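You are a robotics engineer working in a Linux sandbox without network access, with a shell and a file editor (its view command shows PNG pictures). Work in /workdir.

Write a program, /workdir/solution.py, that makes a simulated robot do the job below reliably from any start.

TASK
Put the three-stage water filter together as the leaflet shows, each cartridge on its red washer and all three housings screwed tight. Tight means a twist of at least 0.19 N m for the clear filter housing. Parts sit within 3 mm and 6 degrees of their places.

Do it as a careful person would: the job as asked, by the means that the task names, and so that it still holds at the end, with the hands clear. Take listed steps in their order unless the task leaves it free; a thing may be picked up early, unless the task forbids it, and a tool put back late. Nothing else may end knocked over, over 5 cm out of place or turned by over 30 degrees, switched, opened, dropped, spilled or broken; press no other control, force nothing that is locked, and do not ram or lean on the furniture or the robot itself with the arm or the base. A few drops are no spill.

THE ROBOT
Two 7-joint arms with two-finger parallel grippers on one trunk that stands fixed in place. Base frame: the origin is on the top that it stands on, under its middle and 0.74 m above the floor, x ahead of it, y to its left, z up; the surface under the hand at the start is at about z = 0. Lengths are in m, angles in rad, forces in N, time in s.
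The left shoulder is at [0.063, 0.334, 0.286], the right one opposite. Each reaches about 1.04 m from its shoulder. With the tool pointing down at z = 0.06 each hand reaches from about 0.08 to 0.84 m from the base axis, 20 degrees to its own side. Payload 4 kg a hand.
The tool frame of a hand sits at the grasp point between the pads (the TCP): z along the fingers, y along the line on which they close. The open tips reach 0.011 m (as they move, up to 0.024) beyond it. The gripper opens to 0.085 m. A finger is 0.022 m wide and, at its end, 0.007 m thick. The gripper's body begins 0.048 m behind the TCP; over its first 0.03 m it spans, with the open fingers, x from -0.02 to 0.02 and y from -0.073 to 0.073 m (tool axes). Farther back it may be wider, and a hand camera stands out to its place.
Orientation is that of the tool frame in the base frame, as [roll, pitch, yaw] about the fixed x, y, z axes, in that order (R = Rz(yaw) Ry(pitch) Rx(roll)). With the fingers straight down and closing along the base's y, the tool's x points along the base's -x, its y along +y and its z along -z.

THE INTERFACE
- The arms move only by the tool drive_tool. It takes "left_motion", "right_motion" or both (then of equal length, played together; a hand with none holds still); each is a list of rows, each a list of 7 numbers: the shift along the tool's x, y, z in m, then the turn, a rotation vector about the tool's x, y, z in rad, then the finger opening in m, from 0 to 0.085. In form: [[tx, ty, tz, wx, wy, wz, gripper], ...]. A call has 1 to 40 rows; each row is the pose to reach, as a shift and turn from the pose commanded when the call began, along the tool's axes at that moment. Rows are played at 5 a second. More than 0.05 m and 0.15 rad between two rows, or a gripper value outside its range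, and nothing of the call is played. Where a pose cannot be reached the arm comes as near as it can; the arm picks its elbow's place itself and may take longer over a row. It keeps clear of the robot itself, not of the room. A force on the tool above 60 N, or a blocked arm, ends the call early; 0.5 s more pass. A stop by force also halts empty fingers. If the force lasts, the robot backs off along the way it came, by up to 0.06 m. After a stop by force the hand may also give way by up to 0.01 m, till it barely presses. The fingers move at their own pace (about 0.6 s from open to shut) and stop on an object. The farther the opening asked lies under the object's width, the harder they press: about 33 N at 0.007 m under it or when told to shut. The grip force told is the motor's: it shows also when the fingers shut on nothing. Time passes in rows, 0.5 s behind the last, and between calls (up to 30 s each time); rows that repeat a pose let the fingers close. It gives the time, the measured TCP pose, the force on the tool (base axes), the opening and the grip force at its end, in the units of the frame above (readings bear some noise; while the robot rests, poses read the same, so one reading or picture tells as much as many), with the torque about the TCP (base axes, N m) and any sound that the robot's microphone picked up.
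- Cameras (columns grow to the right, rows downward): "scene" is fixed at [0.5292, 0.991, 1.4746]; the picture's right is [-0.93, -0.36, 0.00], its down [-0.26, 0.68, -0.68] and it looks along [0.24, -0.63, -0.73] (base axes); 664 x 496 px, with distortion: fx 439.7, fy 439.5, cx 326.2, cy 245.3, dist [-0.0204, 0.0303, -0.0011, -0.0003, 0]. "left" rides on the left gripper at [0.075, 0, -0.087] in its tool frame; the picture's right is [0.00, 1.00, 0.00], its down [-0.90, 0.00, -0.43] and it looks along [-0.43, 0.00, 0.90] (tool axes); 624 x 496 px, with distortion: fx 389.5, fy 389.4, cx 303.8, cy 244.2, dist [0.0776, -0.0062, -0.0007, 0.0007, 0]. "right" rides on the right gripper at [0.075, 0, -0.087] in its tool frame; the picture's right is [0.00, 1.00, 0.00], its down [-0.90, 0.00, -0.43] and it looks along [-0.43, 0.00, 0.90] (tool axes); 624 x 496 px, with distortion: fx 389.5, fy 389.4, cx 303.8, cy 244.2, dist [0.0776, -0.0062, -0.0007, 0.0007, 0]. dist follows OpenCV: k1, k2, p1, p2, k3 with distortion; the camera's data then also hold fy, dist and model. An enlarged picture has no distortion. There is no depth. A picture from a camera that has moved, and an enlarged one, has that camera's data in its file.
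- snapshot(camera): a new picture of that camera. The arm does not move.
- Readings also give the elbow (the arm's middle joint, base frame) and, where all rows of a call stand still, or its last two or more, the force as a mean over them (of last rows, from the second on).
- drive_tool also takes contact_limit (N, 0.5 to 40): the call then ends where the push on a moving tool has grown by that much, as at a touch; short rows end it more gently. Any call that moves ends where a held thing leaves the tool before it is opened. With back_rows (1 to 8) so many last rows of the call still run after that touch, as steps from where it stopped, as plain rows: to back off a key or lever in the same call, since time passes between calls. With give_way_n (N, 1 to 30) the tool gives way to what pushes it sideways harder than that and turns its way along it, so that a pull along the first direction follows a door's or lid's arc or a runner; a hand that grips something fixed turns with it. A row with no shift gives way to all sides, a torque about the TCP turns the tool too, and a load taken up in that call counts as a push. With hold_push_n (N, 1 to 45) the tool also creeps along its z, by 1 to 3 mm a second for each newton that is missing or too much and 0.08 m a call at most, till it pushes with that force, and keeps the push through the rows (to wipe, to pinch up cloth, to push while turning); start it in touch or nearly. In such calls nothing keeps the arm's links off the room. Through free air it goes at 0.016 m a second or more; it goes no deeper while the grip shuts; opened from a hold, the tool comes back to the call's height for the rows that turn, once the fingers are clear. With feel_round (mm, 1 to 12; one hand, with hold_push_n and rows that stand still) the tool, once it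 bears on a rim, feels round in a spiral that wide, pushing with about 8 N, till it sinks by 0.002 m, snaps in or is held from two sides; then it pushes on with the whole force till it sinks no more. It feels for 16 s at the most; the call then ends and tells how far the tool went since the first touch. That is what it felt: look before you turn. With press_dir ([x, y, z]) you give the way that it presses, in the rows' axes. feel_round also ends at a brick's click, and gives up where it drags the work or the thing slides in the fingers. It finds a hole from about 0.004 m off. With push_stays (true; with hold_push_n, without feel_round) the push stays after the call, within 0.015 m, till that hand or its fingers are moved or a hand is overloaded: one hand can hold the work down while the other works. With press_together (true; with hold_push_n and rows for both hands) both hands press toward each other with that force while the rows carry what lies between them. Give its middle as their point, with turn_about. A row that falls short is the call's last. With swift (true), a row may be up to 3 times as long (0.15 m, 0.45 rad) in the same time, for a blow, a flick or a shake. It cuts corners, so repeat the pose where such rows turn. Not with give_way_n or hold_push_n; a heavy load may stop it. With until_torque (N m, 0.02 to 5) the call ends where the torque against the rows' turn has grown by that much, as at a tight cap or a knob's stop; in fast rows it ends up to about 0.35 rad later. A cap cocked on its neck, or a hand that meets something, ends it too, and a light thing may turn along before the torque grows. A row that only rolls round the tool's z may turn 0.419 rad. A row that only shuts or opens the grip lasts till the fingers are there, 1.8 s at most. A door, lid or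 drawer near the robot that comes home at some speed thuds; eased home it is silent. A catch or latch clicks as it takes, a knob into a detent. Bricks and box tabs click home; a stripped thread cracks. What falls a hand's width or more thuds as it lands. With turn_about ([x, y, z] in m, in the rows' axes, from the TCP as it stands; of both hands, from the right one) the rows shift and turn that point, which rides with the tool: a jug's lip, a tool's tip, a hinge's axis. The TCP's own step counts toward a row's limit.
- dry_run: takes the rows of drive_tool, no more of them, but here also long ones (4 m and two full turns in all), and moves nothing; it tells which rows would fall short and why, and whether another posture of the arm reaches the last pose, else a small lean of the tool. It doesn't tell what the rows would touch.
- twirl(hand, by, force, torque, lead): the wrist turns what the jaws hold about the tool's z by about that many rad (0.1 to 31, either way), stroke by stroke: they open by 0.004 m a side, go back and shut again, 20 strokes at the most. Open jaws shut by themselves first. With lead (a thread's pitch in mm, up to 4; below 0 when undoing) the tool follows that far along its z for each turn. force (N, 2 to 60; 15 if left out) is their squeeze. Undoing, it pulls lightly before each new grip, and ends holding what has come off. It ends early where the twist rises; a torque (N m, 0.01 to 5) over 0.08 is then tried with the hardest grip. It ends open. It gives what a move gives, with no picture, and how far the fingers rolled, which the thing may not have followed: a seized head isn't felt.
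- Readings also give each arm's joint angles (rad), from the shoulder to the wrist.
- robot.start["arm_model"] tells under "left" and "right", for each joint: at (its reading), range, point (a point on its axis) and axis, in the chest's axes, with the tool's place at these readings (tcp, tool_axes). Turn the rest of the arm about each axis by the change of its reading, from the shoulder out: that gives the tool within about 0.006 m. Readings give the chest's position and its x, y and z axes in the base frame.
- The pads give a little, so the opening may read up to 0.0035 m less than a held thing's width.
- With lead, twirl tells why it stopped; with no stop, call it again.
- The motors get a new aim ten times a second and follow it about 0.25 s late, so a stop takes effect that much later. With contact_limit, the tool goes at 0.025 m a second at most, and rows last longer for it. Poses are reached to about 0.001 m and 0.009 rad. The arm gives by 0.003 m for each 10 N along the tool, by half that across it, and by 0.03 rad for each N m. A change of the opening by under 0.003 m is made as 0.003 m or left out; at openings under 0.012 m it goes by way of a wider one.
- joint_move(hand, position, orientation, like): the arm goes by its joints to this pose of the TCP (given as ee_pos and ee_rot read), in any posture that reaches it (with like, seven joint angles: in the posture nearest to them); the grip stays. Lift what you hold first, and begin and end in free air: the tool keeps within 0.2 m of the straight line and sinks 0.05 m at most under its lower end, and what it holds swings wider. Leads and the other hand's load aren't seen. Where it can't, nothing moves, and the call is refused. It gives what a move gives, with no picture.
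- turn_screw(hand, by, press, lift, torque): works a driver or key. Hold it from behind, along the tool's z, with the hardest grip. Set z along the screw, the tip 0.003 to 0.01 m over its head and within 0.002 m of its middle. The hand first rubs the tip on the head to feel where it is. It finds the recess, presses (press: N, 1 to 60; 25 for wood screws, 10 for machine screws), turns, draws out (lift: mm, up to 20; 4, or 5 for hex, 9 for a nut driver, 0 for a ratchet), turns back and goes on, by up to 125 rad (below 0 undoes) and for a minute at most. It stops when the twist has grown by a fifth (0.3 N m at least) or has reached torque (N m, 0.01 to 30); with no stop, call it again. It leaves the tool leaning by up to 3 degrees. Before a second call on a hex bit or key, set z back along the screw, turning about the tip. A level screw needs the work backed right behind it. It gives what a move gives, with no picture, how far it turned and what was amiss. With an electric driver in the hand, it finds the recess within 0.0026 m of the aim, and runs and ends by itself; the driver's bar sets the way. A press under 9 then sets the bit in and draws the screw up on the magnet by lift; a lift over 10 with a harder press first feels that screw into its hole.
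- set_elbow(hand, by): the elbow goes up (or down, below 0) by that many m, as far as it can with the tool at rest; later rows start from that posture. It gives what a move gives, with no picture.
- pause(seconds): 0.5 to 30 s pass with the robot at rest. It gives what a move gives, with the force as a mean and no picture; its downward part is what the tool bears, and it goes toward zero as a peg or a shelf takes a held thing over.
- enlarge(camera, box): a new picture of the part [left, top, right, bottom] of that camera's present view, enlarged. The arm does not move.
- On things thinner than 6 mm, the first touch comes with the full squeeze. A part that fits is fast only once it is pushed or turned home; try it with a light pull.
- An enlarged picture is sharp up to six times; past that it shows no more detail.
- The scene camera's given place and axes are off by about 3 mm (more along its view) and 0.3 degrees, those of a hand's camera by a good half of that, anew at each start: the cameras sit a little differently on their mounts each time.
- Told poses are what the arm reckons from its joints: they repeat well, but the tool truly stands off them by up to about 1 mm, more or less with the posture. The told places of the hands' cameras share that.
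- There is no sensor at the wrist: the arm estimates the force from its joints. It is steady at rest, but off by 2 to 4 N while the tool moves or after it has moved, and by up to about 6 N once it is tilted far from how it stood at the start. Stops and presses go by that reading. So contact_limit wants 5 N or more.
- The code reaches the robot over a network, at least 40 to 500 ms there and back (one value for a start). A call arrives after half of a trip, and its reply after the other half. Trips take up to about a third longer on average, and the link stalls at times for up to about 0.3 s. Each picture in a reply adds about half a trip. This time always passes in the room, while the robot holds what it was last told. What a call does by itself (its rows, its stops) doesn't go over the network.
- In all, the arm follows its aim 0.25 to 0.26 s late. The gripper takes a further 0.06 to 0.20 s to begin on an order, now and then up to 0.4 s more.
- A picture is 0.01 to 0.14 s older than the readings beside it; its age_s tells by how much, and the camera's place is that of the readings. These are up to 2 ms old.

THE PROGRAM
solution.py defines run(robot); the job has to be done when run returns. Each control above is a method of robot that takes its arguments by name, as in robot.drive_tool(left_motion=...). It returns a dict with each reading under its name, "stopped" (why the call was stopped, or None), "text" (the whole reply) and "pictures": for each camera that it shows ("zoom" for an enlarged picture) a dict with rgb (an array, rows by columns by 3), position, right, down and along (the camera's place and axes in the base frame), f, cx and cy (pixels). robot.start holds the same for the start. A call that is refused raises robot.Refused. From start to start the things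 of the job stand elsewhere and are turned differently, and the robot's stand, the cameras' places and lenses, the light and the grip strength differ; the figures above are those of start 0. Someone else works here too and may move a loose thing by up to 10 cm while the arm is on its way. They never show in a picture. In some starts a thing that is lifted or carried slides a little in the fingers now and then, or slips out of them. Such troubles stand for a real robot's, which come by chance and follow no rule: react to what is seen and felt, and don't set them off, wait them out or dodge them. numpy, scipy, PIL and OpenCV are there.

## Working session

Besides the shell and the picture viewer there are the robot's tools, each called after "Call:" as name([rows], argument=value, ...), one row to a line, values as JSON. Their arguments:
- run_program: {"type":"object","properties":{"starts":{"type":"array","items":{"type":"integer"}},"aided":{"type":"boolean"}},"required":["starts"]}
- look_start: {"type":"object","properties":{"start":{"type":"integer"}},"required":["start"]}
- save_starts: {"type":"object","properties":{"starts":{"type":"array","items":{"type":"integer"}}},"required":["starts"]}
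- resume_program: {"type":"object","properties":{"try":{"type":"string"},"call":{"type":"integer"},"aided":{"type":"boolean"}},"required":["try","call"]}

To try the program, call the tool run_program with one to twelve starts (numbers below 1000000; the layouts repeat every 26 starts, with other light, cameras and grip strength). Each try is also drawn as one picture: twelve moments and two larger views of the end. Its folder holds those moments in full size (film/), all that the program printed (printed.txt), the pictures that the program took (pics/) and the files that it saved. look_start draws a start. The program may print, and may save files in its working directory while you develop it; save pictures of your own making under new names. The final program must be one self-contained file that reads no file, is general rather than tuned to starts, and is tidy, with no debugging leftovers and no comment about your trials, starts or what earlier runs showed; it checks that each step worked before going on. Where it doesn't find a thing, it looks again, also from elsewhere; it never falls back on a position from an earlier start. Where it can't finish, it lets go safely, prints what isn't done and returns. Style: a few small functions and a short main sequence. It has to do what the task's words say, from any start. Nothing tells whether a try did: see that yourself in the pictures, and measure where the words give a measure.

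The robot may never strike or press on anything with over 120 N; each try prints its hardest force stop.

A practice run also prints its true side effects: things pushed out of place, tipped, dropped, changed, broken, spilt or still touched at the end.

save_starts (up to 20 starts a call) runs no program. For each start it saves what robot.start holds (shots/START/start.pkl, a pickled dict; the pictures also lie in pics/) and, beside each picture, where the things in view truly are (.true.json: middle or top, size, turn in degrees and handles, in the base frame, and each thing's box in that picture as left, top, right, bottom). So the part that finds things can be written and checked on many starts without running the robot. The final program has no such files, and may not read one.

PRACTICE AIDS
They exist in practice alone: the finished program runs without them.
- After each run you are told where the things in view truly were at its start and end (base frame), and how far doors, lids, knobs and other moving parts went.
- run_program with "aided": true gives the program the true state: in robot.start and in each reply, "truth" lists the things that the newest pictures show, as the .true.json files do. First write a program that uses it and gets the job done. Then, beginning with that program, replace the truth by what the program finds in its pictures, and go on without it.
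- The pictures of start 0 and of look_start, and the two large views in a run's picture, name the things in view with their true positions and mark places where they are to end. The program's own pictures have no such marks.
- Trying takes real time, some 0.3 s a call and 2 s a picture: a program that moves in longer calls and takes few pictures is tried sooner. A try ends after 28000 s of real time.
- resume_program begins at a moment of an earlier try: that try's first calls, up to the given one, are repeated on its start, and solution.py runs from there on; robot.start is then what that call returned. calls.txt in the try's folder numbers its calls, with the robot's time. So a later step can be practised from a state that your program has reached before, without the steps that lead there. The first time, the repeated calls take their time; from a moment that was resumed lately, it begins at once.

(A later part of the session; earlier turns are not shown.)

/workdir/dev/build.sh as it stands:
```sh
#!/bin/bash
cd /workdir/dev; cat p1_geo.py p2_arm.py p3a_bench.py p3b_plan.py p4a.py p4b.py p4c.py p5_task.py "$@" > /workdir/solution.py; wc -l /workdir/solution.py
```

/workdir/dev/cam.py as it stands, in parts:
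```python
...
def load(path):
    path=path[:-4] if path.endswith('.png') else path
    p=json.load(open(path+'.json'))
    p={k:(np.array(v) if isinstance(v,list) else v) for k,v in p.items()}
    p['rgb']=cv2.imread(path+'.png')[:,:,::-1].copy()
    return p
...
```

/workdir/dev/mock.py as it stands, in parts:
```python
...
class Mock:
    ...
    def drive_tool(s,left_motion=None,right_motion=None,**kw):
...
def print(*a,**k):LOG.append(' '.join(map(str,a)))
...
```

```bash
cd /workdir; grep -h -E "OFFSET|FEEL|short|TROUBLE|STOPPED|screwed|put " runs/021_start*/printed.txt | awk '/OFFSET/{printf "\n%s", $0; k=1; next} k&&/short|FEEL|put /{s=substr($0,5,52); gsub(/ +/," ",s); printf " |%s", s; if(/short/&&k++>1){} } /TROUBLE|STOPPED/{printf "\n!! %s", substr($0,1,150)}' | cut -c1-260; echo; head -40 runs/021_start17/printed.txt | cut -c1-150; head -c 600 runs/021_start17/calls.txt
```

```text
92   OFFSET [ 2.9 -1.1  0. ] 3.1 | lower short 19.6 [-0.5 2. 1. ] | put washer 0.76 moved [ 0. 0. -0.5] err [-0.2 -
!! 105 STOPPED stopped in row 3 (right hand): it sank and bears again, or is held from two sides; the com | FEEL [ -4.4 1.5 -14.8] stopped in row 3 (right h | lower short -0.1 [-1.2 1.1 0. ]
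128   OFFSET [ 2.9 -2.5  0. ] 3.8 | lower short 20.1 [2.1 1.4 2.8] | put washer 0.48 moved [ 0. 0. -0.1] err [-0.3 
!! 137 STOPPED stopped in row 3 (right hand): it sank and bears again, or is held from two sides; the com | FEEL [ -2.8 2.2 -13. ] stopped in row 3 (right h | lower short 0.4 [-1.2 0. 0.8]
158   OFFSET [3.3 0.1 0. ] 3.3 | lower short 20.2 [-0.2 0.8 1.3] | put washer 0.34 moved [ 0. 0. -0.1] err [ 0.3 
!! 171 STOPPED stopped in row 3 (right hand): it sank and bears again, or is held from two sides; the com | FEEL [ -5. -1.6 -11.7] stopped in row 3 (right h | lower short 0.2 [-1.3 -0.3 0.3]
197   OFFSET [-2.4 -1.7  0. ] 2.9 | lower short 16.0 [-0.7 0. 2.6] | put white cartridge 0.65 moved [ 7.1 -1.9 7.1] e
!! 204 STOPPED stopped in row 3 (right hand): it sank and bears again, or is held from two sides; the com | FEEL [ 2.4 1.5 -12.5] stopped in row 3 (right h | lower short -0.9 [ 1.6 -0.9 1.5]
230   OFFSET [1.1 4.  0. ] 4.2 | lower short 14.6 [ 1.8 -1.2 2.1] | put black cartridge 0.83 moved [-0.1 0. 3.9] e
!! 241 STOPPED stopped in row 3 (left hand): it sank and bears again, or is held from two sides; the comm | FEEL [ -0.9 -4.7 -13. ] stopped in row 3 (left ha | lower short 0.5 [ 0.9 -1.5 2.1]
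267   OFFSET [-0.4 -2.6  0. ] 2.6 | lower short 1.3 [1. 0. 1.8] | lower short -0.1 [-0.6 1.1 0.1]
298   OFFSET [-1.6 -2.3  0. ] 2.8 | lower short 6.7 [-0.9 0.1 1.9] | put housing 0.67 moved [-0.5 -0.5 2.9] err [-0.4
!! 316 STOPPED stopped in row 3 (right hand): it sank and bears again, or is held from two sides; the com | FEEL [ 3.2 4.1 -2.8] stopped in row 3 (right hand | lower short -0.5 [0.8 1. 2.2]
!! 355 TROUBLE in ('screw', 2) the housing binds before it is down
!! 445 TROUBLE in ('screw', 2) no free way for the left arm
!! 496 TROUBLE in ('screw', 2) no free way for the left arm | lower short 0.3 [ 0.9 -2.3 2.6] | lower short 0.7 [-1.9 -0.4 0.1]
636   OFFSET [-1.8 -2.1  0. ] 2.8 | lower short 2.8 [-0.7 0.1 3.5] | lower short -0.9 [ 1.1 -1.2 0.6] | lower short -0.3 [-0.4 1.8 1.3]
749   OFFSET [ 3.  -0.9  0. ] 3.1 | lower short 4.5 [-2.7 0.4 1.5] | put housing 0.65 moved [-0.2 -0.3 4.4] err [ 0.1
!! 767 STOPPED stopped in row 3 (right hand): it sank and bears again, or is held from two sides; the com | FEEL [-3.5 0.1 -2.3] stopped in row 3 (right hand | lower short 0.4 [-0.8 1.7 0.9] | lower short 0.8 [-0.9 -1.9 0.9]
103   OFFSET [3.9 1.9 0. ] 4.3 | lower short 20.1 [-2.4 -1.1 1.1] | put washer 0.31 moved [0. 0. 0.1] err [-1.4 0.
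!! 120 STOPPED stopped in row 3 (left hand): it sank and bears again, or is held from two sides; the comm | FEEL [ -4.3 -1.7 -11.9] stopped in row 3 (left ha | lower short 0.2 [-0.8 -1.9 -1.1]
147   OFFSET [1.6 3.  0. ] 3.4 | lower short 20.5 [-0.1 -2.8 1.2] | put washer 0.33 moved [0. 0. 0.4] err [-0.1 0.
!! 158 STOPPED stopped in row 3 (left hand): it sank and bears again, or is held from two sides; the comm | FEEL [ -1.8 -2.2 -11.4] stopped in row 3 (left ha | lower short -1.2 [-0.7 -0.5 0.6] | lower short 2.0 [-0.3 -2.1 0.8]
!! 198 TROUBLE in ('peek', 'washer', 2) the left arm was stopped on its way (refused: it found no way there; nothing moved) | lower short 0.1 [-1.5 -2.9 -0.2]
279   OFFSET [ 1.5 -3.4  0. ] 3.7 | lower short 19.6 [-0.6 -0.2 1.5] | put washer 0.71 moved [0. 0. 0.6] err [-1.4 0.
!! 290 STOPPED stopped in row 3 (left hand): it sank and bears again, or is held from two sides; the comm | FEEL [ -2.5 2.5 -11.2] stopped in row 3 (left ha | lower short -0.8 [-1.5 -2.3 -0.5]
319   OFFSET [-2.8 -2.2  0. ] 3.6 | lower short 15.8 [-0.6 -0.9 1. ] | put white cartridge 0.48 moved [ 5.7 -0. 4.6] e
!! 330 STOPPED stopped in row 3 (left hand): it sank and bears again, or is held from two sides; the comm | FEEL [ 0.4 2.7 -12.4] stopped in row 3 (left ha | lower short -0.6 [-0.4 -1.3 1. ]
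353   OFFSET [1.5 2.1 0. ] 2.6 | lower short 15.7 [-0.5 -0.4 1.1] | put black cartridge 0.75 moved [ 0.1 -0. 4. ] e
!! 363 STOPPED stopped in row 3 (left hand): it sank and bears again, or is held from two sides; the comm | FEEL [ -1.3 -2.1 -12.5] stopped in row 3 (left ha | lower short -0.5 [-1.8 0.4 -0.4]
391   OFFSET [ 3.9 -1.2  0. ] 4.1 | lower short 15.2 [-0.3 -1.6 1.1] | put orange cartridge 0.85 moved [-0. 0. 4.5] 
!! 404 STOPPED stopped in row 3 (left hand): it sank and bears again, or is held from two sides; the comm | FEEL [ -4.2 1.6 -13.2] stopped in row 3 (left ha | lower short -0.0 [ 0.2 0.8 -0.7]
442   OFFSET [-0.8 -2.2  0. ] 2.3 | lower short 4.7 [ 1.9 0.8 -1.3] | put housing 0.50 moved [-0. -0. 8.] err [-0.1 0
!! 460 STOPPED stopped in row 3 (right hand): it sank and bears again, or is held from two sides; the com | FEEL [ 1.9 0.8 -2.3] stopped in row 3 (right hand | lower short 0.2 [ 1.2 2.9 -0.9] | lower short -0.4 [ 1.9 0. -1.7]
585   OFFSET [ 3.6 -2.   0. ] 4.1 | lower short 4.9 [ 1.5 -1.7 5.9] | put housing 0.54 moved [ 0.4 -0.7 6.3] err [ 0.7
!! 603 STOPPED stopped in row 3 (right hand): it sank and bears again, or is held from two sides; the com | FEEL [-3.5 -1.1 -3.3] stopped in row 3 (right hand | lower short -0.8 [ 1.4 1.5 -0.3] | lower short 0.4 [ 1.5 1.7 -1.3]
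718   OFFSET [-1.   4.3  0. ] 4.4 | lower short 3.8 [0.8 1.4 3. ] | lower short -1.0 [2.1 2.8 0.7] | lower short 0.1 [-0.8 1.5 0.4]
101   OFFSET [-2.5 -1.3  0. ] 2.8 | lower short 19.4 [-1.1 1.5 1.1] | put washer 0.60 moved [ 0. 0. -0.6] err [-0.4 
!! 112 STOPPED stopped in row 3 (left hand): it sank and bears again, or is held from two sides; the comm | FEEL [ 1.1 1.8 -14.1] stopped in row 3 (left ha | lower short -0.3 [-1.1 0.2 0.6]
135   OFFSET [ 2.5 -0.9  0. ] 2.7 | lower short 20.7 [-0.2 3.5 1.5] | put washer 0.48 moved [ 0. 0. -0.2] err [ 0.1 
!! 147 STOPPED stopped in row 3 (left hand): it sank and bears again, or is held from two sides; the comm | FEEL [ -1.6 1.2 -13.1] stopped in row 3 (left ha | lower short -0.4 [-0.2 1.4 2.2]
176   OFFSET [2.7 0.2 0. ] 2.7 | lower short 20.3 [-0.3 1.2 0.4] | put washer 0.30 moved [ 0. 0. -0.1] err [-0.2 
!! 187 STOPPED stopped in row 3 (left hand): it sank and bears again, or is held from two sides; the comm | FEEL [ -3.4 -0.2 -10.9] stopped in row 3 (left ha | lower short -0.3 [-2.5 0.1 2.1]
218   OFFSET [-0.5  4.1  0. ] 4.1 | lower short 16.3 [-1.5 2.1 2.9] | put white cartridge 0.67 moved [ 2.4 -9.1 7.7] e
!! 228 STOPPED stopped in row 3 (right hand): it sank and bears again, or is held from two sides; the com | FEEL [ 1.3 -3.9 -12.9] stopped in row 3 (right h | lower short -0.2 [0.1 1.7 0.6]
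256   OFFSET [ 2.8 -1.7  0. ] 3.2 | lower short 14.6 [-1.8 1.9 -1.2] | put black cartridge 0.81 moved [-1.7 1. 4. ] e | FEEL [ -0.5 -0.3 -13.7] None | lower short -0.6 [-0.1 1.1 0.6]
306   OFFSET [-2.2  3.4  0. ] 4.1 | lower short 15.7 [-1. 1.7 0.1] | put orange cartridge 0.84 moved [-0.1 -0.4 4. ] 
!! 313 STOPPED stopped in row 3 (left hand): it sank and bears again, or is held from two sides; the comm | FEEL [ 0.6 -2.3 -13. ] stopped in row 3 (left ha | lower short -0.4 [0.2 1.3 3.1]
348   OFFSET [3.9 1.  0. ] 4.0 | lower short 2.8 [-7.1 -1.1 1.5] | lower short -0.3 [0.3 1.1 1.2] | lower short -0.2 [-1.3 1.8 3.8]
478   OFFSET [4.  1.6 0. ] 4.3 | lower short 6.4 [-1.9 0.5 0.2] | put housing 0.65 moved [-0.2 -0.7 2.9] err [ 0.7
!! 499 STOPPED stopped in row 3 (right hand): it sank and bears again, or is held from two sides; the com | FEEL [-4.7 -1.1 -2.1] stopped in row 3 (right hand | lower short -0.3 [-0.8 1.4 1.7] | lower short -0.5 [-1.4 1.7 -0.3]
608   OFFSET [ 2.  -0.7  0. ] 2.2 | lower short 2.2 [-2. 2.2 -2.9] | lower short -0.5 [-0.3 1. 1.6] | lower short -0.6 [-0.3 0.3 1.3]
94   OFFSET [-1.7 -2.8  0. ] 3.2 | lower short 19.5 [1.1 0.5 3.4] | put washer 0.32 moved [0. 0. 0.3] err [-1.2 0.3
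!! 103 STOPPED stopped in row 3 (left hand): it sank and bears again, or is held from two sides; the comm | FEEL [ 0.3 1.3 -10.6] stopped in row 3 (left ha | lower short 0.2 [-0.4 -1. 2.5]
126   OFFSET [-1.8  1.3  0. ] 2.2 | lower short 17.7 [ 1.4 -1.2 2. ] | put washer 0.37 moved [0. 0. 0.4] err [-0.8 0. | FEEL [ 0.1 -1.3 -9.9] None | lower short -0.6 [-2.8 -0.5 1.5]
175   OFFSET [-3.1 -3.2  0. ] 4.5 | lower short 19.8 [0.4 1.8 4.4] | put washer 0.40 moved [0. 0. 0.1] err [-0.5 0.
!! 186 STOPPED stopped in row 3 (left hand): it sank and bears again, or is held from two sides; the comm | FEEL [ 3.3 2.9 -10.8] stopped in row 3 (left ha | lower short -0.4 [-2.3 2.3 2.5]
209   OFFSET [ 2.5 -2.4  0. ] 3.5 | lower short 14.7 [-0.5 1.1 4.9] | put white cartridge 0.68 moved [7.2 0. 6.3] err 
!! 221 STOPPED stopped in row 3 (left hand): it sank and bears again, or is held from two sides; the comm | FEEL [ -3.8 1.5 -12.8] stopped in row 3 (left ha | lower short -0.0 [ 0.1 -0.2 3. ]
241   OFFSET [1.5 3.3 0. ] 3.6 | lower short 2.5 [ 0.1 -0.2 5.7] | lower short -0.2 [-0.8 0.3 2.4]
269   OFFSET [-1.2 -2.1  0. ] 2.5 | lower short 1.7 [1. 2.4 5.3] | lower short 0.5 [0.1 1.1 0.1]
305   OFFSET [1.9 2.8 0. ] 3.4 | lower short 2.0 [-1.1 -2.2 3. ] | lower short 0.4 [-0.7 1. 1.5] | lower short 0.2 [-1.8 0.1 0.5]
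414   OFFSET [-1.7  2.7  0. ] 3.2 | lower short 12.2 [-0.6 -0.6 -1.9] | put housing 0.58 moved [ 0.2 -0.7 0.4] err [ 0.2
!! 430 STOPPED stopped in row 3 (right hand): it sank and bears again, or is held from two sides; the com | FEEL [ 0.7 -3.1 -7.6] stopped in row 3 (right hand | lower short -0.7 [-1.4 1.3 0.2] | lower short -0.4 [0.4 0.6 1.3]
535   OFFSET [-0.3  2.4  0. ] 2.4 | lower short 2.5 [-1.3 -2.1 1.9] | lower short -0.4 [-1.1 -0.2 3.5]

42 bench 12 [ 214.4 -191.4  -97. ]
42 == washer right  to [227.7 -82.2  52. ] tilt 10 cost 0.7 0.3
83   see washer 0.77 True [-0.1  0.2 -0.5]
84   see washer 0.75 True [ 0.1  0.3 -0.5]
87   lower short -0.2 [-0.8  1.   0. ]
92    peek washer 0.68 moved [ 0.   0.  -0.3] err [-0.5 -0.2 -0.2]
92    peek socket 0.78 moved [-0.6 -0.7  0. ] err [-0.3 -0.1  0. ]
92   OFFSET [ 2.9 -1.1  0. ] 3.1
96   lower short 19.6 [-0.5  2.   1. ]
96    put washer 0.76 moved [ 0.   0.  -0.5] err [-0.2 -0.3 -1.4]
105 STOPPED stopped in row 3 (right hand): it sank and bears again, or is held from two sides; the com
105   FEEL [ -4.4   1.5 -14.8] stopped in row 3 (right hand): it sank and bears again, or is held from two sides; the commanded pose is now the measur
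107    check washer 0.72 moved [-0.5 -0.1  0. ] err [-0.4 -0.  -0.5]
107 == washer right  to [ 216.2 -167.4   52. ] tilt 20 cost 0.6 0.8
115   see washer 0.77 True [-0.6  0.2 -0.5]
117   see washer 0.72 True [-0.3  0.4 -0.5]
120   lower short -0.1 [-1.2  1.1  0. ]
128    peek washer 0.48 moved [0.  0.  0.6] err [ 0.5  0.6 -0.5]
128    peek socket 0.66 moved [1.5 0.7 0. ] err [0.7 0.5 0. ]
128   OFFSET [ 2.9 -2.5  0. ] 3.8
131   lower short 20.1 [2.1 1.4 2.8]
131    put washer 0.48 moved [ 0.   0.  -0.1] err [-0.3 -0.1  0.4]
137 STOPPED stopped in row 3 (right hand): it sank and bears again, or is held from two sides; the com
137   FEEL [ -2.8   2.2 -13. ] stopped in row 3 (right hand): it sank and bears again, or is held from two sides; the commanded pose is now the measur
139    check washer 0.70 moved [0.2 0.7 0. ] err [-0.1  1.1 -0.5]
139 == washer right  to [ 207.6 -250.3   52. ] tilt 30 cost 0.7 1.1
145   see washer 0.77 True [-0.1  0.3 -0.5]
146   see washer 0.71 True [ 0.   0.2 -0.5]
149   lower short 0.4 [-1.2  0.   0.8]
158    peek washer 0.39 moved [0.  0.  0.3] err [ 0.5 -0.3  0.4]
158    peek socket 0.54 moved [-0.1 -1.1  0. ] err [0.7 0.1 0. ]
158   OFFSET [3.3 0.1 0. ] 3.3
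161   lower short 20.2 [-0.2  0.8  1.3]
161    put washer 0.34 moved [ 0.   0.  -0.1] err [ 0.3  0.7 -0.4]
171 STOPPED stopped in row 3 (right hand): it sank and bears again, or is held from two sides; the com
171   FEEL [ -5.   -1.6 -11.7] stopped in row 3 (right hand): it sank and bears again, or is held from two sides; the commanded pose is now the measur
173    check washer 0.68 moved [-1. -0.  0.] err [ 0.4  0.6 -0.5]
173 == white cartridge right  to [227.1 -82.7  57. ] tilt 0 cost 0.2 0.4
182   see white cartridge 0.89 True [-0.6  0.4  0. ]
184   see white cartridge 0.91 True [-0.4  0.1  0. ]
1 0.8 s drive_tool
2 1.5 s drive_tool
3 2.3 s drive_tool
4 3.9 s joint_move
5 5.1 s joint_move
6 6.4 s joint_move
7 8.1 s joint_move
8 8.2 s snapshot
9 10.4 s drive_tool
10 10.5 s snapshot
11 12.7 s drive_tool
12 12.7 s snapshot
13 14.9 s drive_tool
14 15.0 s snapshot
15 15.8 s drive_tool
16 17.7 s joint_move
17 17.7 s snapshot
18 20.0 s drive_tool
19 20.1 s snapshot
20 22.4 s drive_tool
21 22.5 s snapshot
22 24.7 s drive_tool
23 24.8 s snapshot
24 34.5 s joint_move
25 34.5 s snapshot
26 36.4 s drive_tool
27 36.5 s snapshot
28 38.5 s drive_tool
29 38.6 s snapshot
30 41.5 s drive_tool
31 41.6 s
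```

View /workdir/runs/021_start17/film.png

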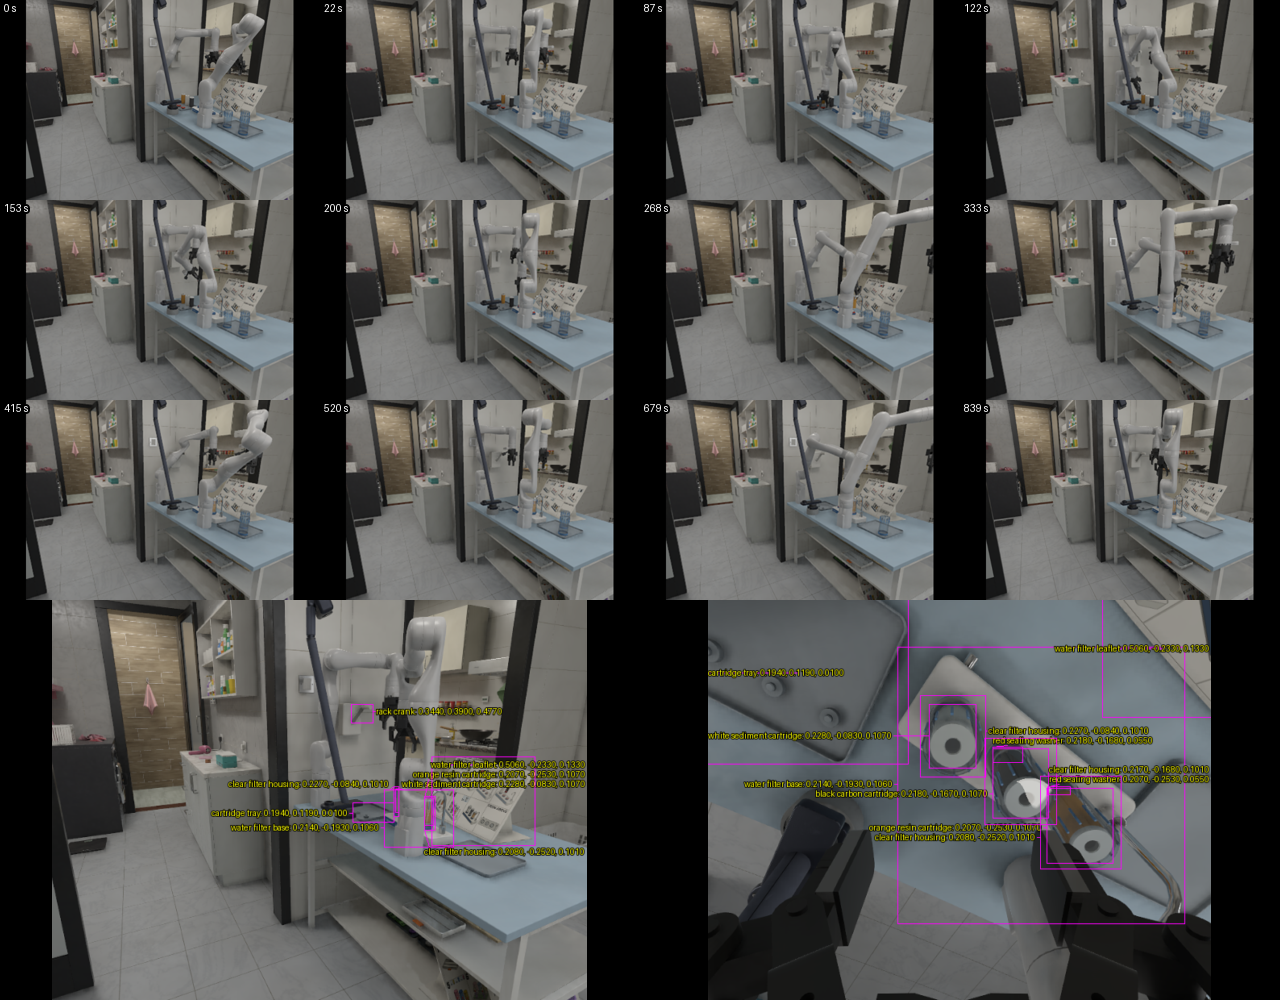

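```bash
cd /workdir; awk '$1>=295 && $1<=625 || /^ /' runs/021_start17/printed.txt | cut -c1-140; python3 - <<'EOF'
import pickle,numpy as np
np.set_printoptions(precision=2,suppress=True)
M=pickle.load(open('runs/021_start17/meta.pkl','rb'))
for m in M:
    c=[t for t in m['truth'] or [] if 'crank' in t['name']]
    if c or m['tag']=='survey':print(m['t'],m['tag'],m['side'],m['p'],m['q'],c[0]['centre'] if c else '')
EOF
sed -n '/^2[0-9][0-9] /p' runs/021_start17/calls.txt | tr '\n' ';' | sed 's/drive_tool/d/g; s/joint_move/J/g; s/snapshot/s/g; s/ s / /g'
```

```text
298    peek housing 0.73 moved [1.4 1.3 6.1] err [1.3 0.8 1.8]
298    peek orange cartridge 0.80 moved [-0.1 -0.8  0. ] err [-0.2  0.4  0. ]
298   OFFSET [-1.6 -2.3  0. ] 2.8
307   lower short 6.7 [-0.9  0.1  1.9]
307    put housing 0.67 moved [-0.5 -0.5  2.9] err [-0.4  0.6  0.6]
316 STOPPED stopped in row 3 (right hand): it sank and bears again, or is held from two sides; the com
316   FEEL [ 3.2  4.1 -2.8] stopped in row 3 (right hand): it sank and bears again, or is held from two sides; the commanded pose is now the
318    check housing 0.50 moved [-0.4 -0.2  0. ] err [-0.6  0.2  0. ]
330    screw housing 0.66 moved [1.  0.5 0. ] err [0.4 0.6 0. ]
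330    screw orange cartridge 0.79 moved [-0.1 -0.7  0. ] err [ 0.3 -0.1  0. ]
333   lower short -0.5 [0.8 1.  2.2]
355 TROUBLE in ('screw', 2) the housing binds before it is down
436 bench 20 [ 215.7 -192.   -96.6] 
      housing [ 269.7 -483.3    4. ] 0.83 err [-0.3  0.7  0. ] 
      housing [ 180.7 -546.9    4. ] 0.71 err [-0.3  1.1  0. ]
445 TROUBLE in ('screw', 2) no free way for the left arm
487 bench 12 [ 216.7 -192.6  -95.6] 
      housing [ 269.9 -483.8    4. ] 0.73 err [-0.1  0.2  0. ] 
      housing [ 181.  -547.3    4. ] 0.74 err [-0.   0.7  0. ]
496 TROUBLE in ('screw', 2) no free way for the left arm
534 bench 12 [ 214.8 -192.4  -96.6] 
      housing [ 269.9 -483.8    4. ] 0.74 err [-0.1  0.2  0. ] 
      housing [ 181.1 -547.2    4. ] 0.73 err [0.1 0.8 0. ]
552    screw housing 0.70 moved [-0.2 -0.2  0. ] err [-0.3  0.8 -0.4]
552    screw orange cartridge 0.72 moved [-0.2 -0.9  0. ] err [ 0.5 -0.1  0. ]
556   lower short 0.3 [ 0.9 -2.3  2.6]
610   screwed 12 18.87
610 == housing right  to [ 217.2 -168.7   49. ] tilt 20 cost 0.4 0.4
624   see housing 0.79 True [-0.5  0.9  0. ]
                                                                                                                                            
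8.1 survey left [0.33 0.19 0.39] [ 0.39 -0.02 -0.09  1.61  0.    1.55  2.66] [0.3, 0.39, 0.492]
10.4 survey left [0.33 0.19 0.39] [ 0.36 -0.02 -0.12  1.61 -0.    1.55  1.09] [0.3, 0.39, 0.492]
12.7 survey left [0.33 0.19 0.39] [ 0.33 -0.02 -0.14  1.61 -0.01  1.55 -0.47] [0.3, 0.39, 0.492]
14.9 survey left [0.33 0.19 0.39] [ 0.3  -0.02 -0.18  1.61 -0.    1.55 -2.06] [0.3, 0.39, 0.492]
17.7 survey right [ 0.33 -0.17  0.39] [ 1.97 -0.13  1.31  1.61  0.13  1.56  2.48] [0.3, 0.39, 0.492]
20.0 survey right [ 0.33 -0.18  0.39] [ 1.27 -0.03  0.74  1.61  0.02  1.55  1.01] [0.3, 0.39, 0.492]
22.4 survey right [ 0.33 -0.18  0.39] [ 1.16 -0.02  0.64  1.61  0.01  1.55 -0.69] [0.3, 0.39, 0.492]
24.7 survey right [ 0.33 -0.18  0.39] [ 1.06 -0.02  0.54  1.61  0.01  1.55 -2.26] [0.3, 0.39, 0.492]
34.5 survey right [ 0.26 -0.49  0.39] [ 0.12 -0.21  0.62  1.74  0.12  1.58 -2.65] [0.3, 0.39, 0.492]
36.4 survey right [ 0.26 -0.49  0.39] [ 0.89 -0.48  0.94  1.74  0.38  1.69 -1.54] [0.3, 0.39, 0.492]
38.5 survey right [ 0.26 -0.49  0.39] [ 1.47 -0.9   0.74  1.74  0.64  2.05 -0.2 ] [0.3, 0.39, 0.492]
41.5 survey right [ 0.26 -0.49  0.39] [ 1.48 -0.9   0.74  1.74  0.64  2.05  2.05] [0.3, 0.39, 0.492]
82.6 ('pick', 'washer') right [0.15 0.05 0.15] [ 1.29  0.47  0.04  1.8  -0.16  1.01  2.52] [0.3, 0.39, 0.492]
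84.1 ('pick', 'washer') right [0.15 0.05 0.05] [ 1.26  0.65  0.02  1.9  -0.19  0.72  2.57] [0.3, 0.39, 0.492]
92.3 ('peek', 'washer', 0) right [ 0.28 -0.07  0.11] [ 0.75  0.47 -0.06  2.01 -0.09  0.81  2.67] [0.3, 0.39, 0.492]
96.0 ('put', 'washer') right [ 0.23 -0.08  0.09] [ 0.78  0.46 -0.09  2.15 -0.09  0.69  2.61] [0.3, 0.39, 0.492]
107.4 ('check', 'washer', 0) right [ 0.23 -0.08  0.17] [ 0.77  0.29 -0.14  2.05 -0.06  0.94  2.54] [0.3, 0.39, 0.492]
115.3 ('pick', 'washer') right [0.14 0.12 0.15] [1.62 0.58 0.01 1.65 0.38 1.05 1.05] [0.3, 0.39, 0.492]
116.8 ('pick', 'washer') right [0.14 0.12 0.05] [1.63 0.75 0.02 1.73 0.44 0.81 0.93] [0.3, 0.39, 0.492]
128.0 ('peek', 'washer', 1) right [ 0.21 -0.18  0.11] [ 0.86  0.4  -0.02  2.25  0.09  0.84  0.1 ] [0.3, 0.39, 0.492]
131.4 ('put', 'washer') right [ 0.22 -0.16  0.09] [ 0.85  0.48 -0.02  2.19  0.09  0.82  0.1 ] [0.3, 0.39, 0.492]
139.3 ('check', 'washer', 1) right [ 0.22 -0.16  0.17] [ 0.83  0.29 -0.05  2.1   0.07  1.09  0.13] [0.3, 0.39, 0.492]
144.7 ('pick', 'washer') right [0.14 0.18 0.15] [ 1.44  0.67 -0.43  1.66  0.93  1.07  1.05] [0.3, 0.39, 0.492]
146.2 ('pick', 'washer') right [0.14 0.19 0.05] [ 1.5   0.84 -0.35  1.72  1.09  0.92  0.85] [0.3, 0.39, 0.492]
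157.5 ('peek', 'washer', 2) right [ 0.2  -0.25  0.11] [0.63 0.46 0.   2.27 0.1  0.93 0.08] [0.3, 0.39, 0.492]
160.9 ('put', 'washer') right [ 0.22 -0.24  0.09] [0.63 0.53 0.   2.23 0.1  0.9  0.07] [0.3, 0.39, 0.492]
172.8 ('check', 'washer', 2) right [ 0.21 -0.25  0.17] [ 0.62  0.32 -0.02  2.16  0.09  1.17  0.09] [0.3, 0.39, 0.492]
182.3 ('pick', 'white cartridge') right [0.24 0.12 0.22] [ 1.17  0.49 -0.03  1.51  0.01  1.14  0.1 ] [0.3, 0.39, 0.492]
183.6 ('pick', 'white cartridge') right [0.24 0.12 0.14] [ 1.17  0.59 -0.04  1.64  0.02  0.92  0.1 ] [0.3, 0.39, 0.492]
196.6 ('peek', 'white cartridge', 0) right [ 0.19 -0.07  0.18] [ 1.14  0.14  0.04  2.19 -0.01  0.81 -1.35] [0.3, 0.39, 0.492]
200.0 ('put', 'white cartridge') right [ 0.22 -0.08  0.16] [ 1.    0.18  0.02  2.2   0.    0.76 -1.25] [0.3, 0.39, 0.492]
206.5 ('check', 'white cartridge', 0) right [ 0.23 -0.08  0.24] [ 1.    0.05  0.01  2.04  0.02  1.03 -1.26] [0.3, 0.39, 0.492]
248.0 ('pick', 'orange cartridge') left [0.25 0.18 0.21] [ 1.26  0.28  0.79  2.01 -0.18  1.29  0.15] [0.3, 0.39, 0.492]
249.4 ('pick', 'orange cartridge') left [0.24 0.19 0.14] [ 1.17  0.42  0.73  2.16 -0.29  1.04  0.27] [0.3, 0.39, 0.492]
283.6 ('pick', 'housing') right [ 0.18 -0.42  0.23] [-0.73  0.15 -0.01  2.1  -0.03  1.41 -0.05] [0.3, 0.39, 0.492]
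285.0 ('pick', 'housing') right [ 0.18 -0.42  0.16] [-0.72  0.32  0.    2.23 -0.03  1.11 -0.04] [0.3, 0.39, 0.492]
298.1 ('peek', 'housing', 2) right [ 0.21 -0.25  0.28] [ 0.59  0.11 -0.04  1.97  0.08  1.58  0.13] [0.3, 0.39, 0.492]
306.7 ('put', 'housing') right [ 0.2  -0.26  0.16] [ 0.58  0.3  -0.05  2.21  0.1   1.13  0.09] [0.3, 0.39, 0.492]
318.4 ('check', 'housing', 2) right [ 0.21 -0.25  0.25] [ 0.56  0.13 -0.06  2.05  0.08  1.45  0.12] [0.3, 0.39, 0.492]
372.3 survey left [0.33 0.19 0.39] [ 0.39 -0.02 -0.08  1.61 -0.    1.55  2.67] [0.3, 0.39, 0.492]
374.6 survey left [0.33 0.19 0.39] [ 0.36 -0.02 -0.12  1.62  0.    1.54  1.09] [0.3, 0.39, 0.492]
376.9 survey left [0.33 0.19 0.39] [ 0.33 -0.02 -0.15  1.61  0.    1.55 -0.48] [0.3, 0.39, 0.492]
379.1 survey left [0.33 0.19 0.39] [ 0.3  -0.02 -0.17  1.61 -0.    1.55 -2.05] [0.3, 0.39, 0.492]
386.6 survey right [ 0.33 -0.19  0.39] [ 0.1  -0.01 -0.36  1.61 -0.01  1.55  2.67] [0.3, 0.39, 0.492]
388.9 survey right [ 0.33 -0.19  0.39] [ 0.09 -0.02 -0.37  1.61 -0.01  1.55  1.1 ] [0.3, 0.39, 0.492]
391.1 survey right [ 0.33 -0.19  0.39] [ 0.08 -0.02 -0.38  1.61 -0.01  1.54 -0.48] [0.3, 0.39, 0.492]
393.4 survey right [ 0.33 -0.19  0.39] [ 0.07 -0.02 -0.39  1.61 -0.01  1.54 -2.05] [0.3, 0.39, 0.492]
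396.8 survey right [ 0.25 -0.49  0.39] [-0.66 -0.16  0.04  1.74  0.01  1.56 -2.45] [0.3, 0.39, 0.492]
398.8 survey right [ 0.25 -0.49  0.39] [ 0.41 -0.3   0.79  1.76  0.21  1.59 -1.2 ] [0.3, 0.39, 0.492]
401.1 survey right [ 0.25 -0.49  0.39] [ 1.07 -0.63  0.89  1.75  0.49  1.79  0.17] [0.3, 0.39, 0.492]
403.5 survey right [ 0.25 -0.49  0.39] [ 1.45 -0.9   0.73  1.75  0.63  2.05  1.82] [0.3, 0.39, 0.492]
408.2 survey left [0.5  0.1  0.39] [ 0.49  0.45  0.02  1.   -0.01  1.69 -2.04] [0.3, 0.39, 0.492]
410.2 survey left [0.5  0.1  0.39] [ 0.19  0.51 -0.58  0.99  0.28  1.71 -0.68] [0.3, 0.39, 0.492]
412.6 survey left [0.5  0.1  0.39] [ 0.02  0.62 -1.03  0.99  0.54  1.77  0.92] [0.309, 0.39, 0.492]
414.9 survey left [0.5  0.1  0.39] [-0.04  0.76 -1.44  0.98  0.81  1.9   2.49] [0.343, 0.39, 0.477]
429.2 survey right [ 0.5  -0.1   0.39] [ 0.46  0.46 -0.03  1.    0.01  1.69  2.65] [0.344, 0.39, 0.477]
431.3 survey right [ 0.5  -0.1   0.39] [ 0.82  0.48  0.65  1.02 -0.29  1.72  1.31] [0.344, 0.39, 0.477]
433.6 survey right [ 0.5  -0.1   0.39] [ 1.    0.58  1.08  1.03 -0.51  1.78 -0.32] [0.344, 0.39, 0.477]
435.9 survey right [ 0.5  -0.1   0.39] [ 1.09  0.73  1.51  1.04 -0.79  1.92 -1.87] [0.344, 0.39, 0.477]
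455.5 survey left [0.32 0.18 0.39] [-0.92 -0.1  -1.28  1.62 -0.1   1.55  2.79] [0.344, 0.39, 0.477]
457.2 survey left [0.32 0.18 0.39] [-1.36 -0.5  -1.16  1.62 -0.45  1.72  1.83] [0.344, 0.39, 0.477]
459.6 survey left [0.32 0.18 0.39] [-1.71 -0.86 -0.85  1.62 -0.7   2.05  0.24] [0.344, 0.39, 0.477]
462.4 survey left [0.32 0.18 0.39] [-1.71 -0.86 -0.86  1.62 -0.7   2.05 -1.84] [0.344, 0.39, 0.477]
467.5 survey right [ 0.33 -0.19  0.39] [ 0.7  -0.03  0.21  1.62  0.01  1.55 -2.06] [0.344, 0.39, 0.477]
469.8 survey right [ 0.33 -0.19  0.39] [ 0.69 -0.03  0.2   1.62  0.01  1.55 -0.48] [0.344, 0.39, 0.477]
472.2 survey right [ 0.33 -0.19  0.39] [ 0.69 -0.03  0.21  1.62  0.    1.55  1.1 ] [0.344, 0.39, 0.477]
474.5 survey right [ 0.33 -0.19  0.39] [ 0.7  -0.03  0.21  1.62  0.    1.55  2.67] [0.344, 0.39, 0.477]
480.5 survey right [ 0.25 -0.49  0.39] [-0.64 -0.16  0.05  1.74  0.01  1.56  2.26] [0.344, 0.39, 0.477]
482.5 survey right [ 0.25 -0.49  0.39] [-1.82 -0.24 -0.82  1.71 -0.17  1.6   1.01] [0.344, 0.39, 0.477]
484.6 survey right [ 0.25 -0.49  0.39] [-2.5  -0.59 -0.91  1.71 -0.46  1.79 -0.3 ] [0.344, 0.39, 0.477]
487.0 survey right [ 0.25 -0.49  0.39] [-2.86 -0.86 -0.73  1.72 -0.61  2.05 -1.99] [0.344, 0.39, 0.477]
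503.2 survey left [0.32 0.18 0.39] [-1.03 -0.16 -1.3   1.62 -0.15  1.56 -1.84] [0.344, 0.39, 0.477]
505.5 survey left [0.32 0.18 0.39] [-0.13 -0.04 -0.61  1.63 -0.02  1.54 -0.48] [0.344, 0.39, 0.477]
507.9 survey left [0.32 0.18 0.39] [ 0.54 -0.05  0.02  1.65  0.    1.54  1.27] [0.344, 0.39, 0.477]
510.1 survey left [0.32 0.18 0.39] [ 1.61 -0.13  0.96  1.67  0.1   1.55  2.75] [0.344, 0.39, 0.477]
515.0 survey right [ 0.32 -0.18  0.39] [-1.04 -0.17 -1.3   1.62 -0.16  1.57 -1.82] [0.344, 0.39, 0.477]
517.1 survey right [ 0.32 -0.18  0.39] [-0.12 -0.03 -0.59  1.63 -0.02  1.54 -0.49] [0.344, 0.39, 0.477]
519.6 survey right [ 0.32 -0.18  0.39] [ 0.58 -0.05  0.06  1.65  0.    1.54  1.27] [0.344, 0.39, 0.477]
521.8 survey right [ 0.32 -0.18  0.39] [ 1.6  -0.13  0.96  1.67  0.1   1.55  2.75] [0.344, 0.39, 0.477]
527.8 survey right [ 0.26 -0.49  0.39] [ 0.18 -0.22  0.67  1.74  0.13  1.58  2.05] [0.344, 0.39, 0.477]
529.8 survey right [ 0.26 -0.49  0.39] [-0.95 -0.14 -0.22  1.71 -0.03  1.57  0.72] [0.344, 0.39, 0.477]
532.0 survey right [ 0.26 -0.49  0.39] [-2.07 -0.3  -0.96  1.7  -0.25  1.62 -0.7 ] [0.344, 0.39, 0.477]
534.0 survey right [ 0.26 -0.49  0.39] [-2.71 -0.75 -0.83  1.7  -0.57  1.94 -1.98] [0.344, 0.39, 0.477]
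624.2 ('pick', 'housing') right [ 0.26 -0.48  0.24] [-1.12  0.29 -0.75  1.91  0.24  1.37  0.01] [0.344, 0.39, 0.477]
625.7 ('pick', 'housing') right [ 0.27 -0.48  0.16] [-1.02  0.46 -0.67  2.02  0.34  1.15 -0.11] [0.344, 0.39, 0.477]
636.0 ('peek', 'housing', 1) right [ 0.22 -0.17  0.28] [-0.09  0.28 -1.19  1.87  0.23  1.52 -0.14] [0.344, 0.39, 0.477]
647.0 ('check', 'housing', 1) right [ 0.22 -0.17  0.25] [-0.02  0.32 -1.13  1.94  0.26  1.43 -0.17] [0.344, 0.39, 0.477]
733.1 ('pick', 'housing') right [ 0.18 -0.55  0.24] [-1.02  0.08  0.04  2.04  0.    1.19  0.01] [0.344, 0.39, 0.477]
734.4 ('pick', 'housing') right [ 0.18 -0.55  0.15] [-1.02  0.23  0.05  2.19 -0.01  0.9   0.04] [0.344, 0.39, 0.477]
749.2 ('peek', 'housing', 0) right [ 0.23 -0.08  0.28] [ 0.95  0.14 -0.04  1.8   0.02  1.37  0.04] [0.344, 0.39, 0.477]
758.1 ('put', 'housing') right [ 0.23 -0.08  0.16] [ 0.93  0.33 -0.05  2.01  0.03  1.    0.04] [0.344, 0.39, 0.477]
769.1 ('check', 'housing', 0) right [ 0.23 -0.08  0.25] [ 0.92  0.2  -0.07  1.85  0.03  1.29  0.04] [0.344, 0.39, 0.477]
772.5 ('screw', 0) right [ 0.23 -0.08  0.22] [ 0.9   0.1  -0.08  2.08  0.01  0.96  0.07] [0.344, 0.39, 0.477]
200 339.9 d;201 341.7 d;202 343.1 d;203 344.8 d;204 345.8 d;205 347.4 d;206 348.2 d;207 349.0 d;208 349.8 d;209 350.5 d;210 351.3 d;211 352.1 d;212 352.9 d;213 354.0 d;214 355.3 d;215 356.7 d;216 357.5 d;217 358.6 d;218 363.2 J;219 365.7 J;220 369.0 J;221 372.3 J;222 372.4 s;223 374.6 d;224 374.6 s;225 376.9 d;226 376.9 s;227 379.1 d;228 379.2 s;229 380.4 d;230 383.5 J;231 386.6 J;232 386.7 s;233 388.9 d;234 388.9 s;235 391.1 d;236 391.2 s;237 393.4 d;238 393.5 s;239 396.8 J;240 396.9 s;241 398.8 d;242 399.0 s;243 401.1 d;244 401.1 s;245 403.5 d;246 403.6 s;247 406.4 J;248 408.2 J;249 408.2 s;250 410.2 d;251 410.3 s;252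 412.6 d;253 412.6 s;254 414.9 d;255 414.9 s;256 420.0 J;257 422.2 J;258 424.2 J;259 426.7 J;260 429.2 J;261 429.2 s;262 431.3 d;263 431.3 s;264 433.6 d;265 433.7 s;266 435.9 d;267 436.0 s;268 441.5 J;269 443.6 J;270 444.8 d;271 448.1 d;272 448.9 d;273 449.8 d;274 455.5 J;275 455.5 s;276 457.2 d;277 457.2 s;278 459.6 d;279 459.7 s;280 462.4 d;281 462.4 s;282 463.3 d;283 465.4 J;284 467.5 J;285 467.6 s;286 469.8 d;287 469.9 s;288 472.2 d;289 472.2 s;290 474.5 d;291 474.5 s;292 478.0 J;293 480.5 J;294 480.5 s;295 482.5 d;296 482.6 s;297 484.6 d;298 484.7 s;299 487.0 d;
```

```bash
cd /workdir; sed -n '186,216p' runs/021_start17/calls.txt | tr '\n' ';'; ls runs/021_start17; cd dev; cat > x1.py <<'EOF'


np.set_printoptions(precision=2, suppress=True, linewidth=200)
def run(robot):
    print([k for k in robot.start if "arm" in k or "pict" in k], robot.start["text"][:0])
    def show(r):
        print(r["time"], r["stopped"] and r["stopped"][:70], np.array(r["left_wrist_torque"]), np.array(r["left_force"]), np.array(r["left_joint angles"]), np.array(r["left_ee_pos"]) * 1e3, r["left_width"])
    show(robot.start)
    robot.snapshot(camera="left"); robot.snapshot(camera="scene")
    for i in range(10):
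        show(robot.drive_tool(left_motion=[[0, 0, 0.00007, 0, 0, 0.15, 0.044]]))
    robot.snapshot(camera="left"); robot.snapshot(camera="scene")
EOF
./build.sh x1.py
```

```text
186 318.4 s drive_tool;187 318.4 s snapshot;188 321.3 s joint_move;189 323.9 s joint_move;190 324.8 s drive_tool;191 327.1 s joint_move;192 329.6 s joint_move;193 329.7 s snapshot;194 330.5 s drive_tool;195 333.3 s drive_tool;196 334.2 s drive_tool;197 335.9 s drive_tool;198 336.9 s drive_tool;199 338.7 s drive_tool;200 339.9 s drive_tool;201 341.7 s drive_tool;202 343.1 s drive_tool;203 344.8 s drive_tool;204 345.8 s drive_tool;205 347.4 s drive_tool;206 348.2 s drive_tool;207 349.0 s drive_tool;208 349.8 s drive_tool;209 350.5 s drive_tool;210 351.3 s drive_tool;211 352.1 s drive_tool;212 352.9 s drive_tool;213 354.0 s drive_tool;214 355.3 s drive_tool;215 356.7 s drive_tool;216 357.5 s drive_tool;calls.txt
film
film.png
meta.pkl
pics
printed.txt
solution.py
1035 /workdir/solution.py
```

Call:
resume_program(try="021_start17", call=204)

```text
start 17: the program ran to its end; ended at 354 s after 14 calls; force stops 0; side effects: filter housing0 is still touched; picture: runs/022_start17/film.png
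truly, at the start (base frame, m): water filter base middle [0.214, -0.192, 0.106], turned -97.0 degrees; red sealing washer middle [0.146, 0.12, 0.016], turned -91.0 degrees; red sealing washer middle [0.144, 0.05, 0.016], turned -91.0 degrees; white sediment cartridge middle [0.239, 0.119, 0.054], turned -91.0 degrees; black carbon cartridge middle [0.237, 0.049, 0.054], turned -91.0 degrees; orange resin cartridge middle [0.24, 0.189, 0.054], turned -91.0 degrees; clear filter housing middle [0.179, -0.424, 0.065], turned -89.0 degrees; clear filter housing middle [0.27, -0.484, 0.065], turned -89.0 degrees; clear filter housing middle [0.181, -0.548, 0.065], turned -89.0 degrees; water filter leaflet middle [0.506, -0.233, 0.133], turned -100.0 degrees; rack crank middle [0.3, 0.39, 0.492], turned to 0.0 degrees (shut 0.0, open 1080.0); housing tray middle [0.225, -0.485, 0.007], turned -89.0 degrees
truly, at the end (base frame, m): water filter base middle [0.215, -0.193, 0.106], turned -97.0 degrees; red sealing washer middle [0.207, -0.253, 0.055], turned 118.0 degrees; white sediment cartridge middle [0.228, -0.083, 0.107], turned 179.0 degrees; black carbon cartridge middle [0.218, -0.167, 0.107], turned -92.0 degrees; orange resin cartridge middle [0.207, -0.253, 0.107], turned 15.0 degrees; clear filter housing middle [0.208, -0.253, 0.108], turned 93.0 degrees; clear filter housing middle [0.27, -0.484, 0.065], turned -89.0 degrees; clear filter housing middle [0.181, -0.548, 0.065], turned -89.0 degrees; housing tray middle [0.225, -0.485, 0.007], turned -89.0 degrees; water filter leaflet middle [0.506, -0.233, 0.133], turned -100.0 degrees; cartridge tray middle [0.194, 0.119, 0.01], turned -91.0 degrees
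truly, parts that move: rack crank turns from 0 (shut) to 1080 (open) degrees: 0 at the start, 0 to 0 on the way, 0 at the end
['pictures', 'arm_model'] 
345.8 None [ 0.31 -0.21  0.27] [0.2 2.  2.3] [ 1.32  0.81  0.    1.11  0.    1.23 -0.54] [ 207.7 -252.5  161.1] 0.0556
346.8 None [0.11 0.28 0.2 ] [2.2 1.8 1.2] [ 1.3   0.81 -0.04  1.1   0.03  1.23 -0.41] [ 207.6 -252.6  161. ] 0.0556
347.5 None [0.22 0.   0.36] [1.7 2.2 2.6] [ 1.29  0.81 -0.07  1.1   0.06  1.23 -0.28] [ 207.6 -252.6  160.9] 0.0556
348.3 None [0.27 0.21 0.19] [3.2 1.1 3.6] [ 1.27  0.82 -0.11  1.1   0.09  1.23 -0.14] [ 207.5 -252.7  160.9] 0.0556
349.0 None [-0.01  0.07  0.36] [1.5 2.6 3.4] [ 1.25  0.82 -0.15  1.1   0.12  1.23 -0.01] [ 207.5 -252.7  160.8] 0.0556
350.1 None [0.07 0.24 0.36] [1.7 1.9 4.1] [ 1.24  0.82 -0.18  1.1   0.14  1.24  0.12] [ 207.4 -252.7  160.7] 0.0556
350.8 None [ 0.29 -0.24  0.32] [0.6 1.4 3.4] [ 1.22  0.83 -0.22  1.1   0.17  1.24  0.26] [ 207.3 -252.7  160.7] 0.0556
351.6 None [0.35 0.29 0.33] [2.6 0.7 3.4] [ 1.21  0.83 -0.25  1.09  0.2   1.24  0.39] [ 207.3 -252.7  160.6] 0.0556
352.4 None [0.19 0.19 0.18] [1.9 0.2 4. ] [ 1.19  0.83 -0.29  1.09  0.23  1.24  0.52] [ 207.1 -252.5  160.8] 0.0556
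353.1 None [0.16 0.11 0.31] [0.1 2.3 3.1] [ 1.17  0.84 -0.33  1.09  0.26  1.25  0.66] [ 207.1 -252.5  160.8] 0.0556
353.9 None [0.44 0.08 0.52] [0.  0.6 4.1] [ 1.16  0.84 -0.36  1.09  0.28  1.25  0.79] [ 207.  -252.5  160.7] 0.0556
```

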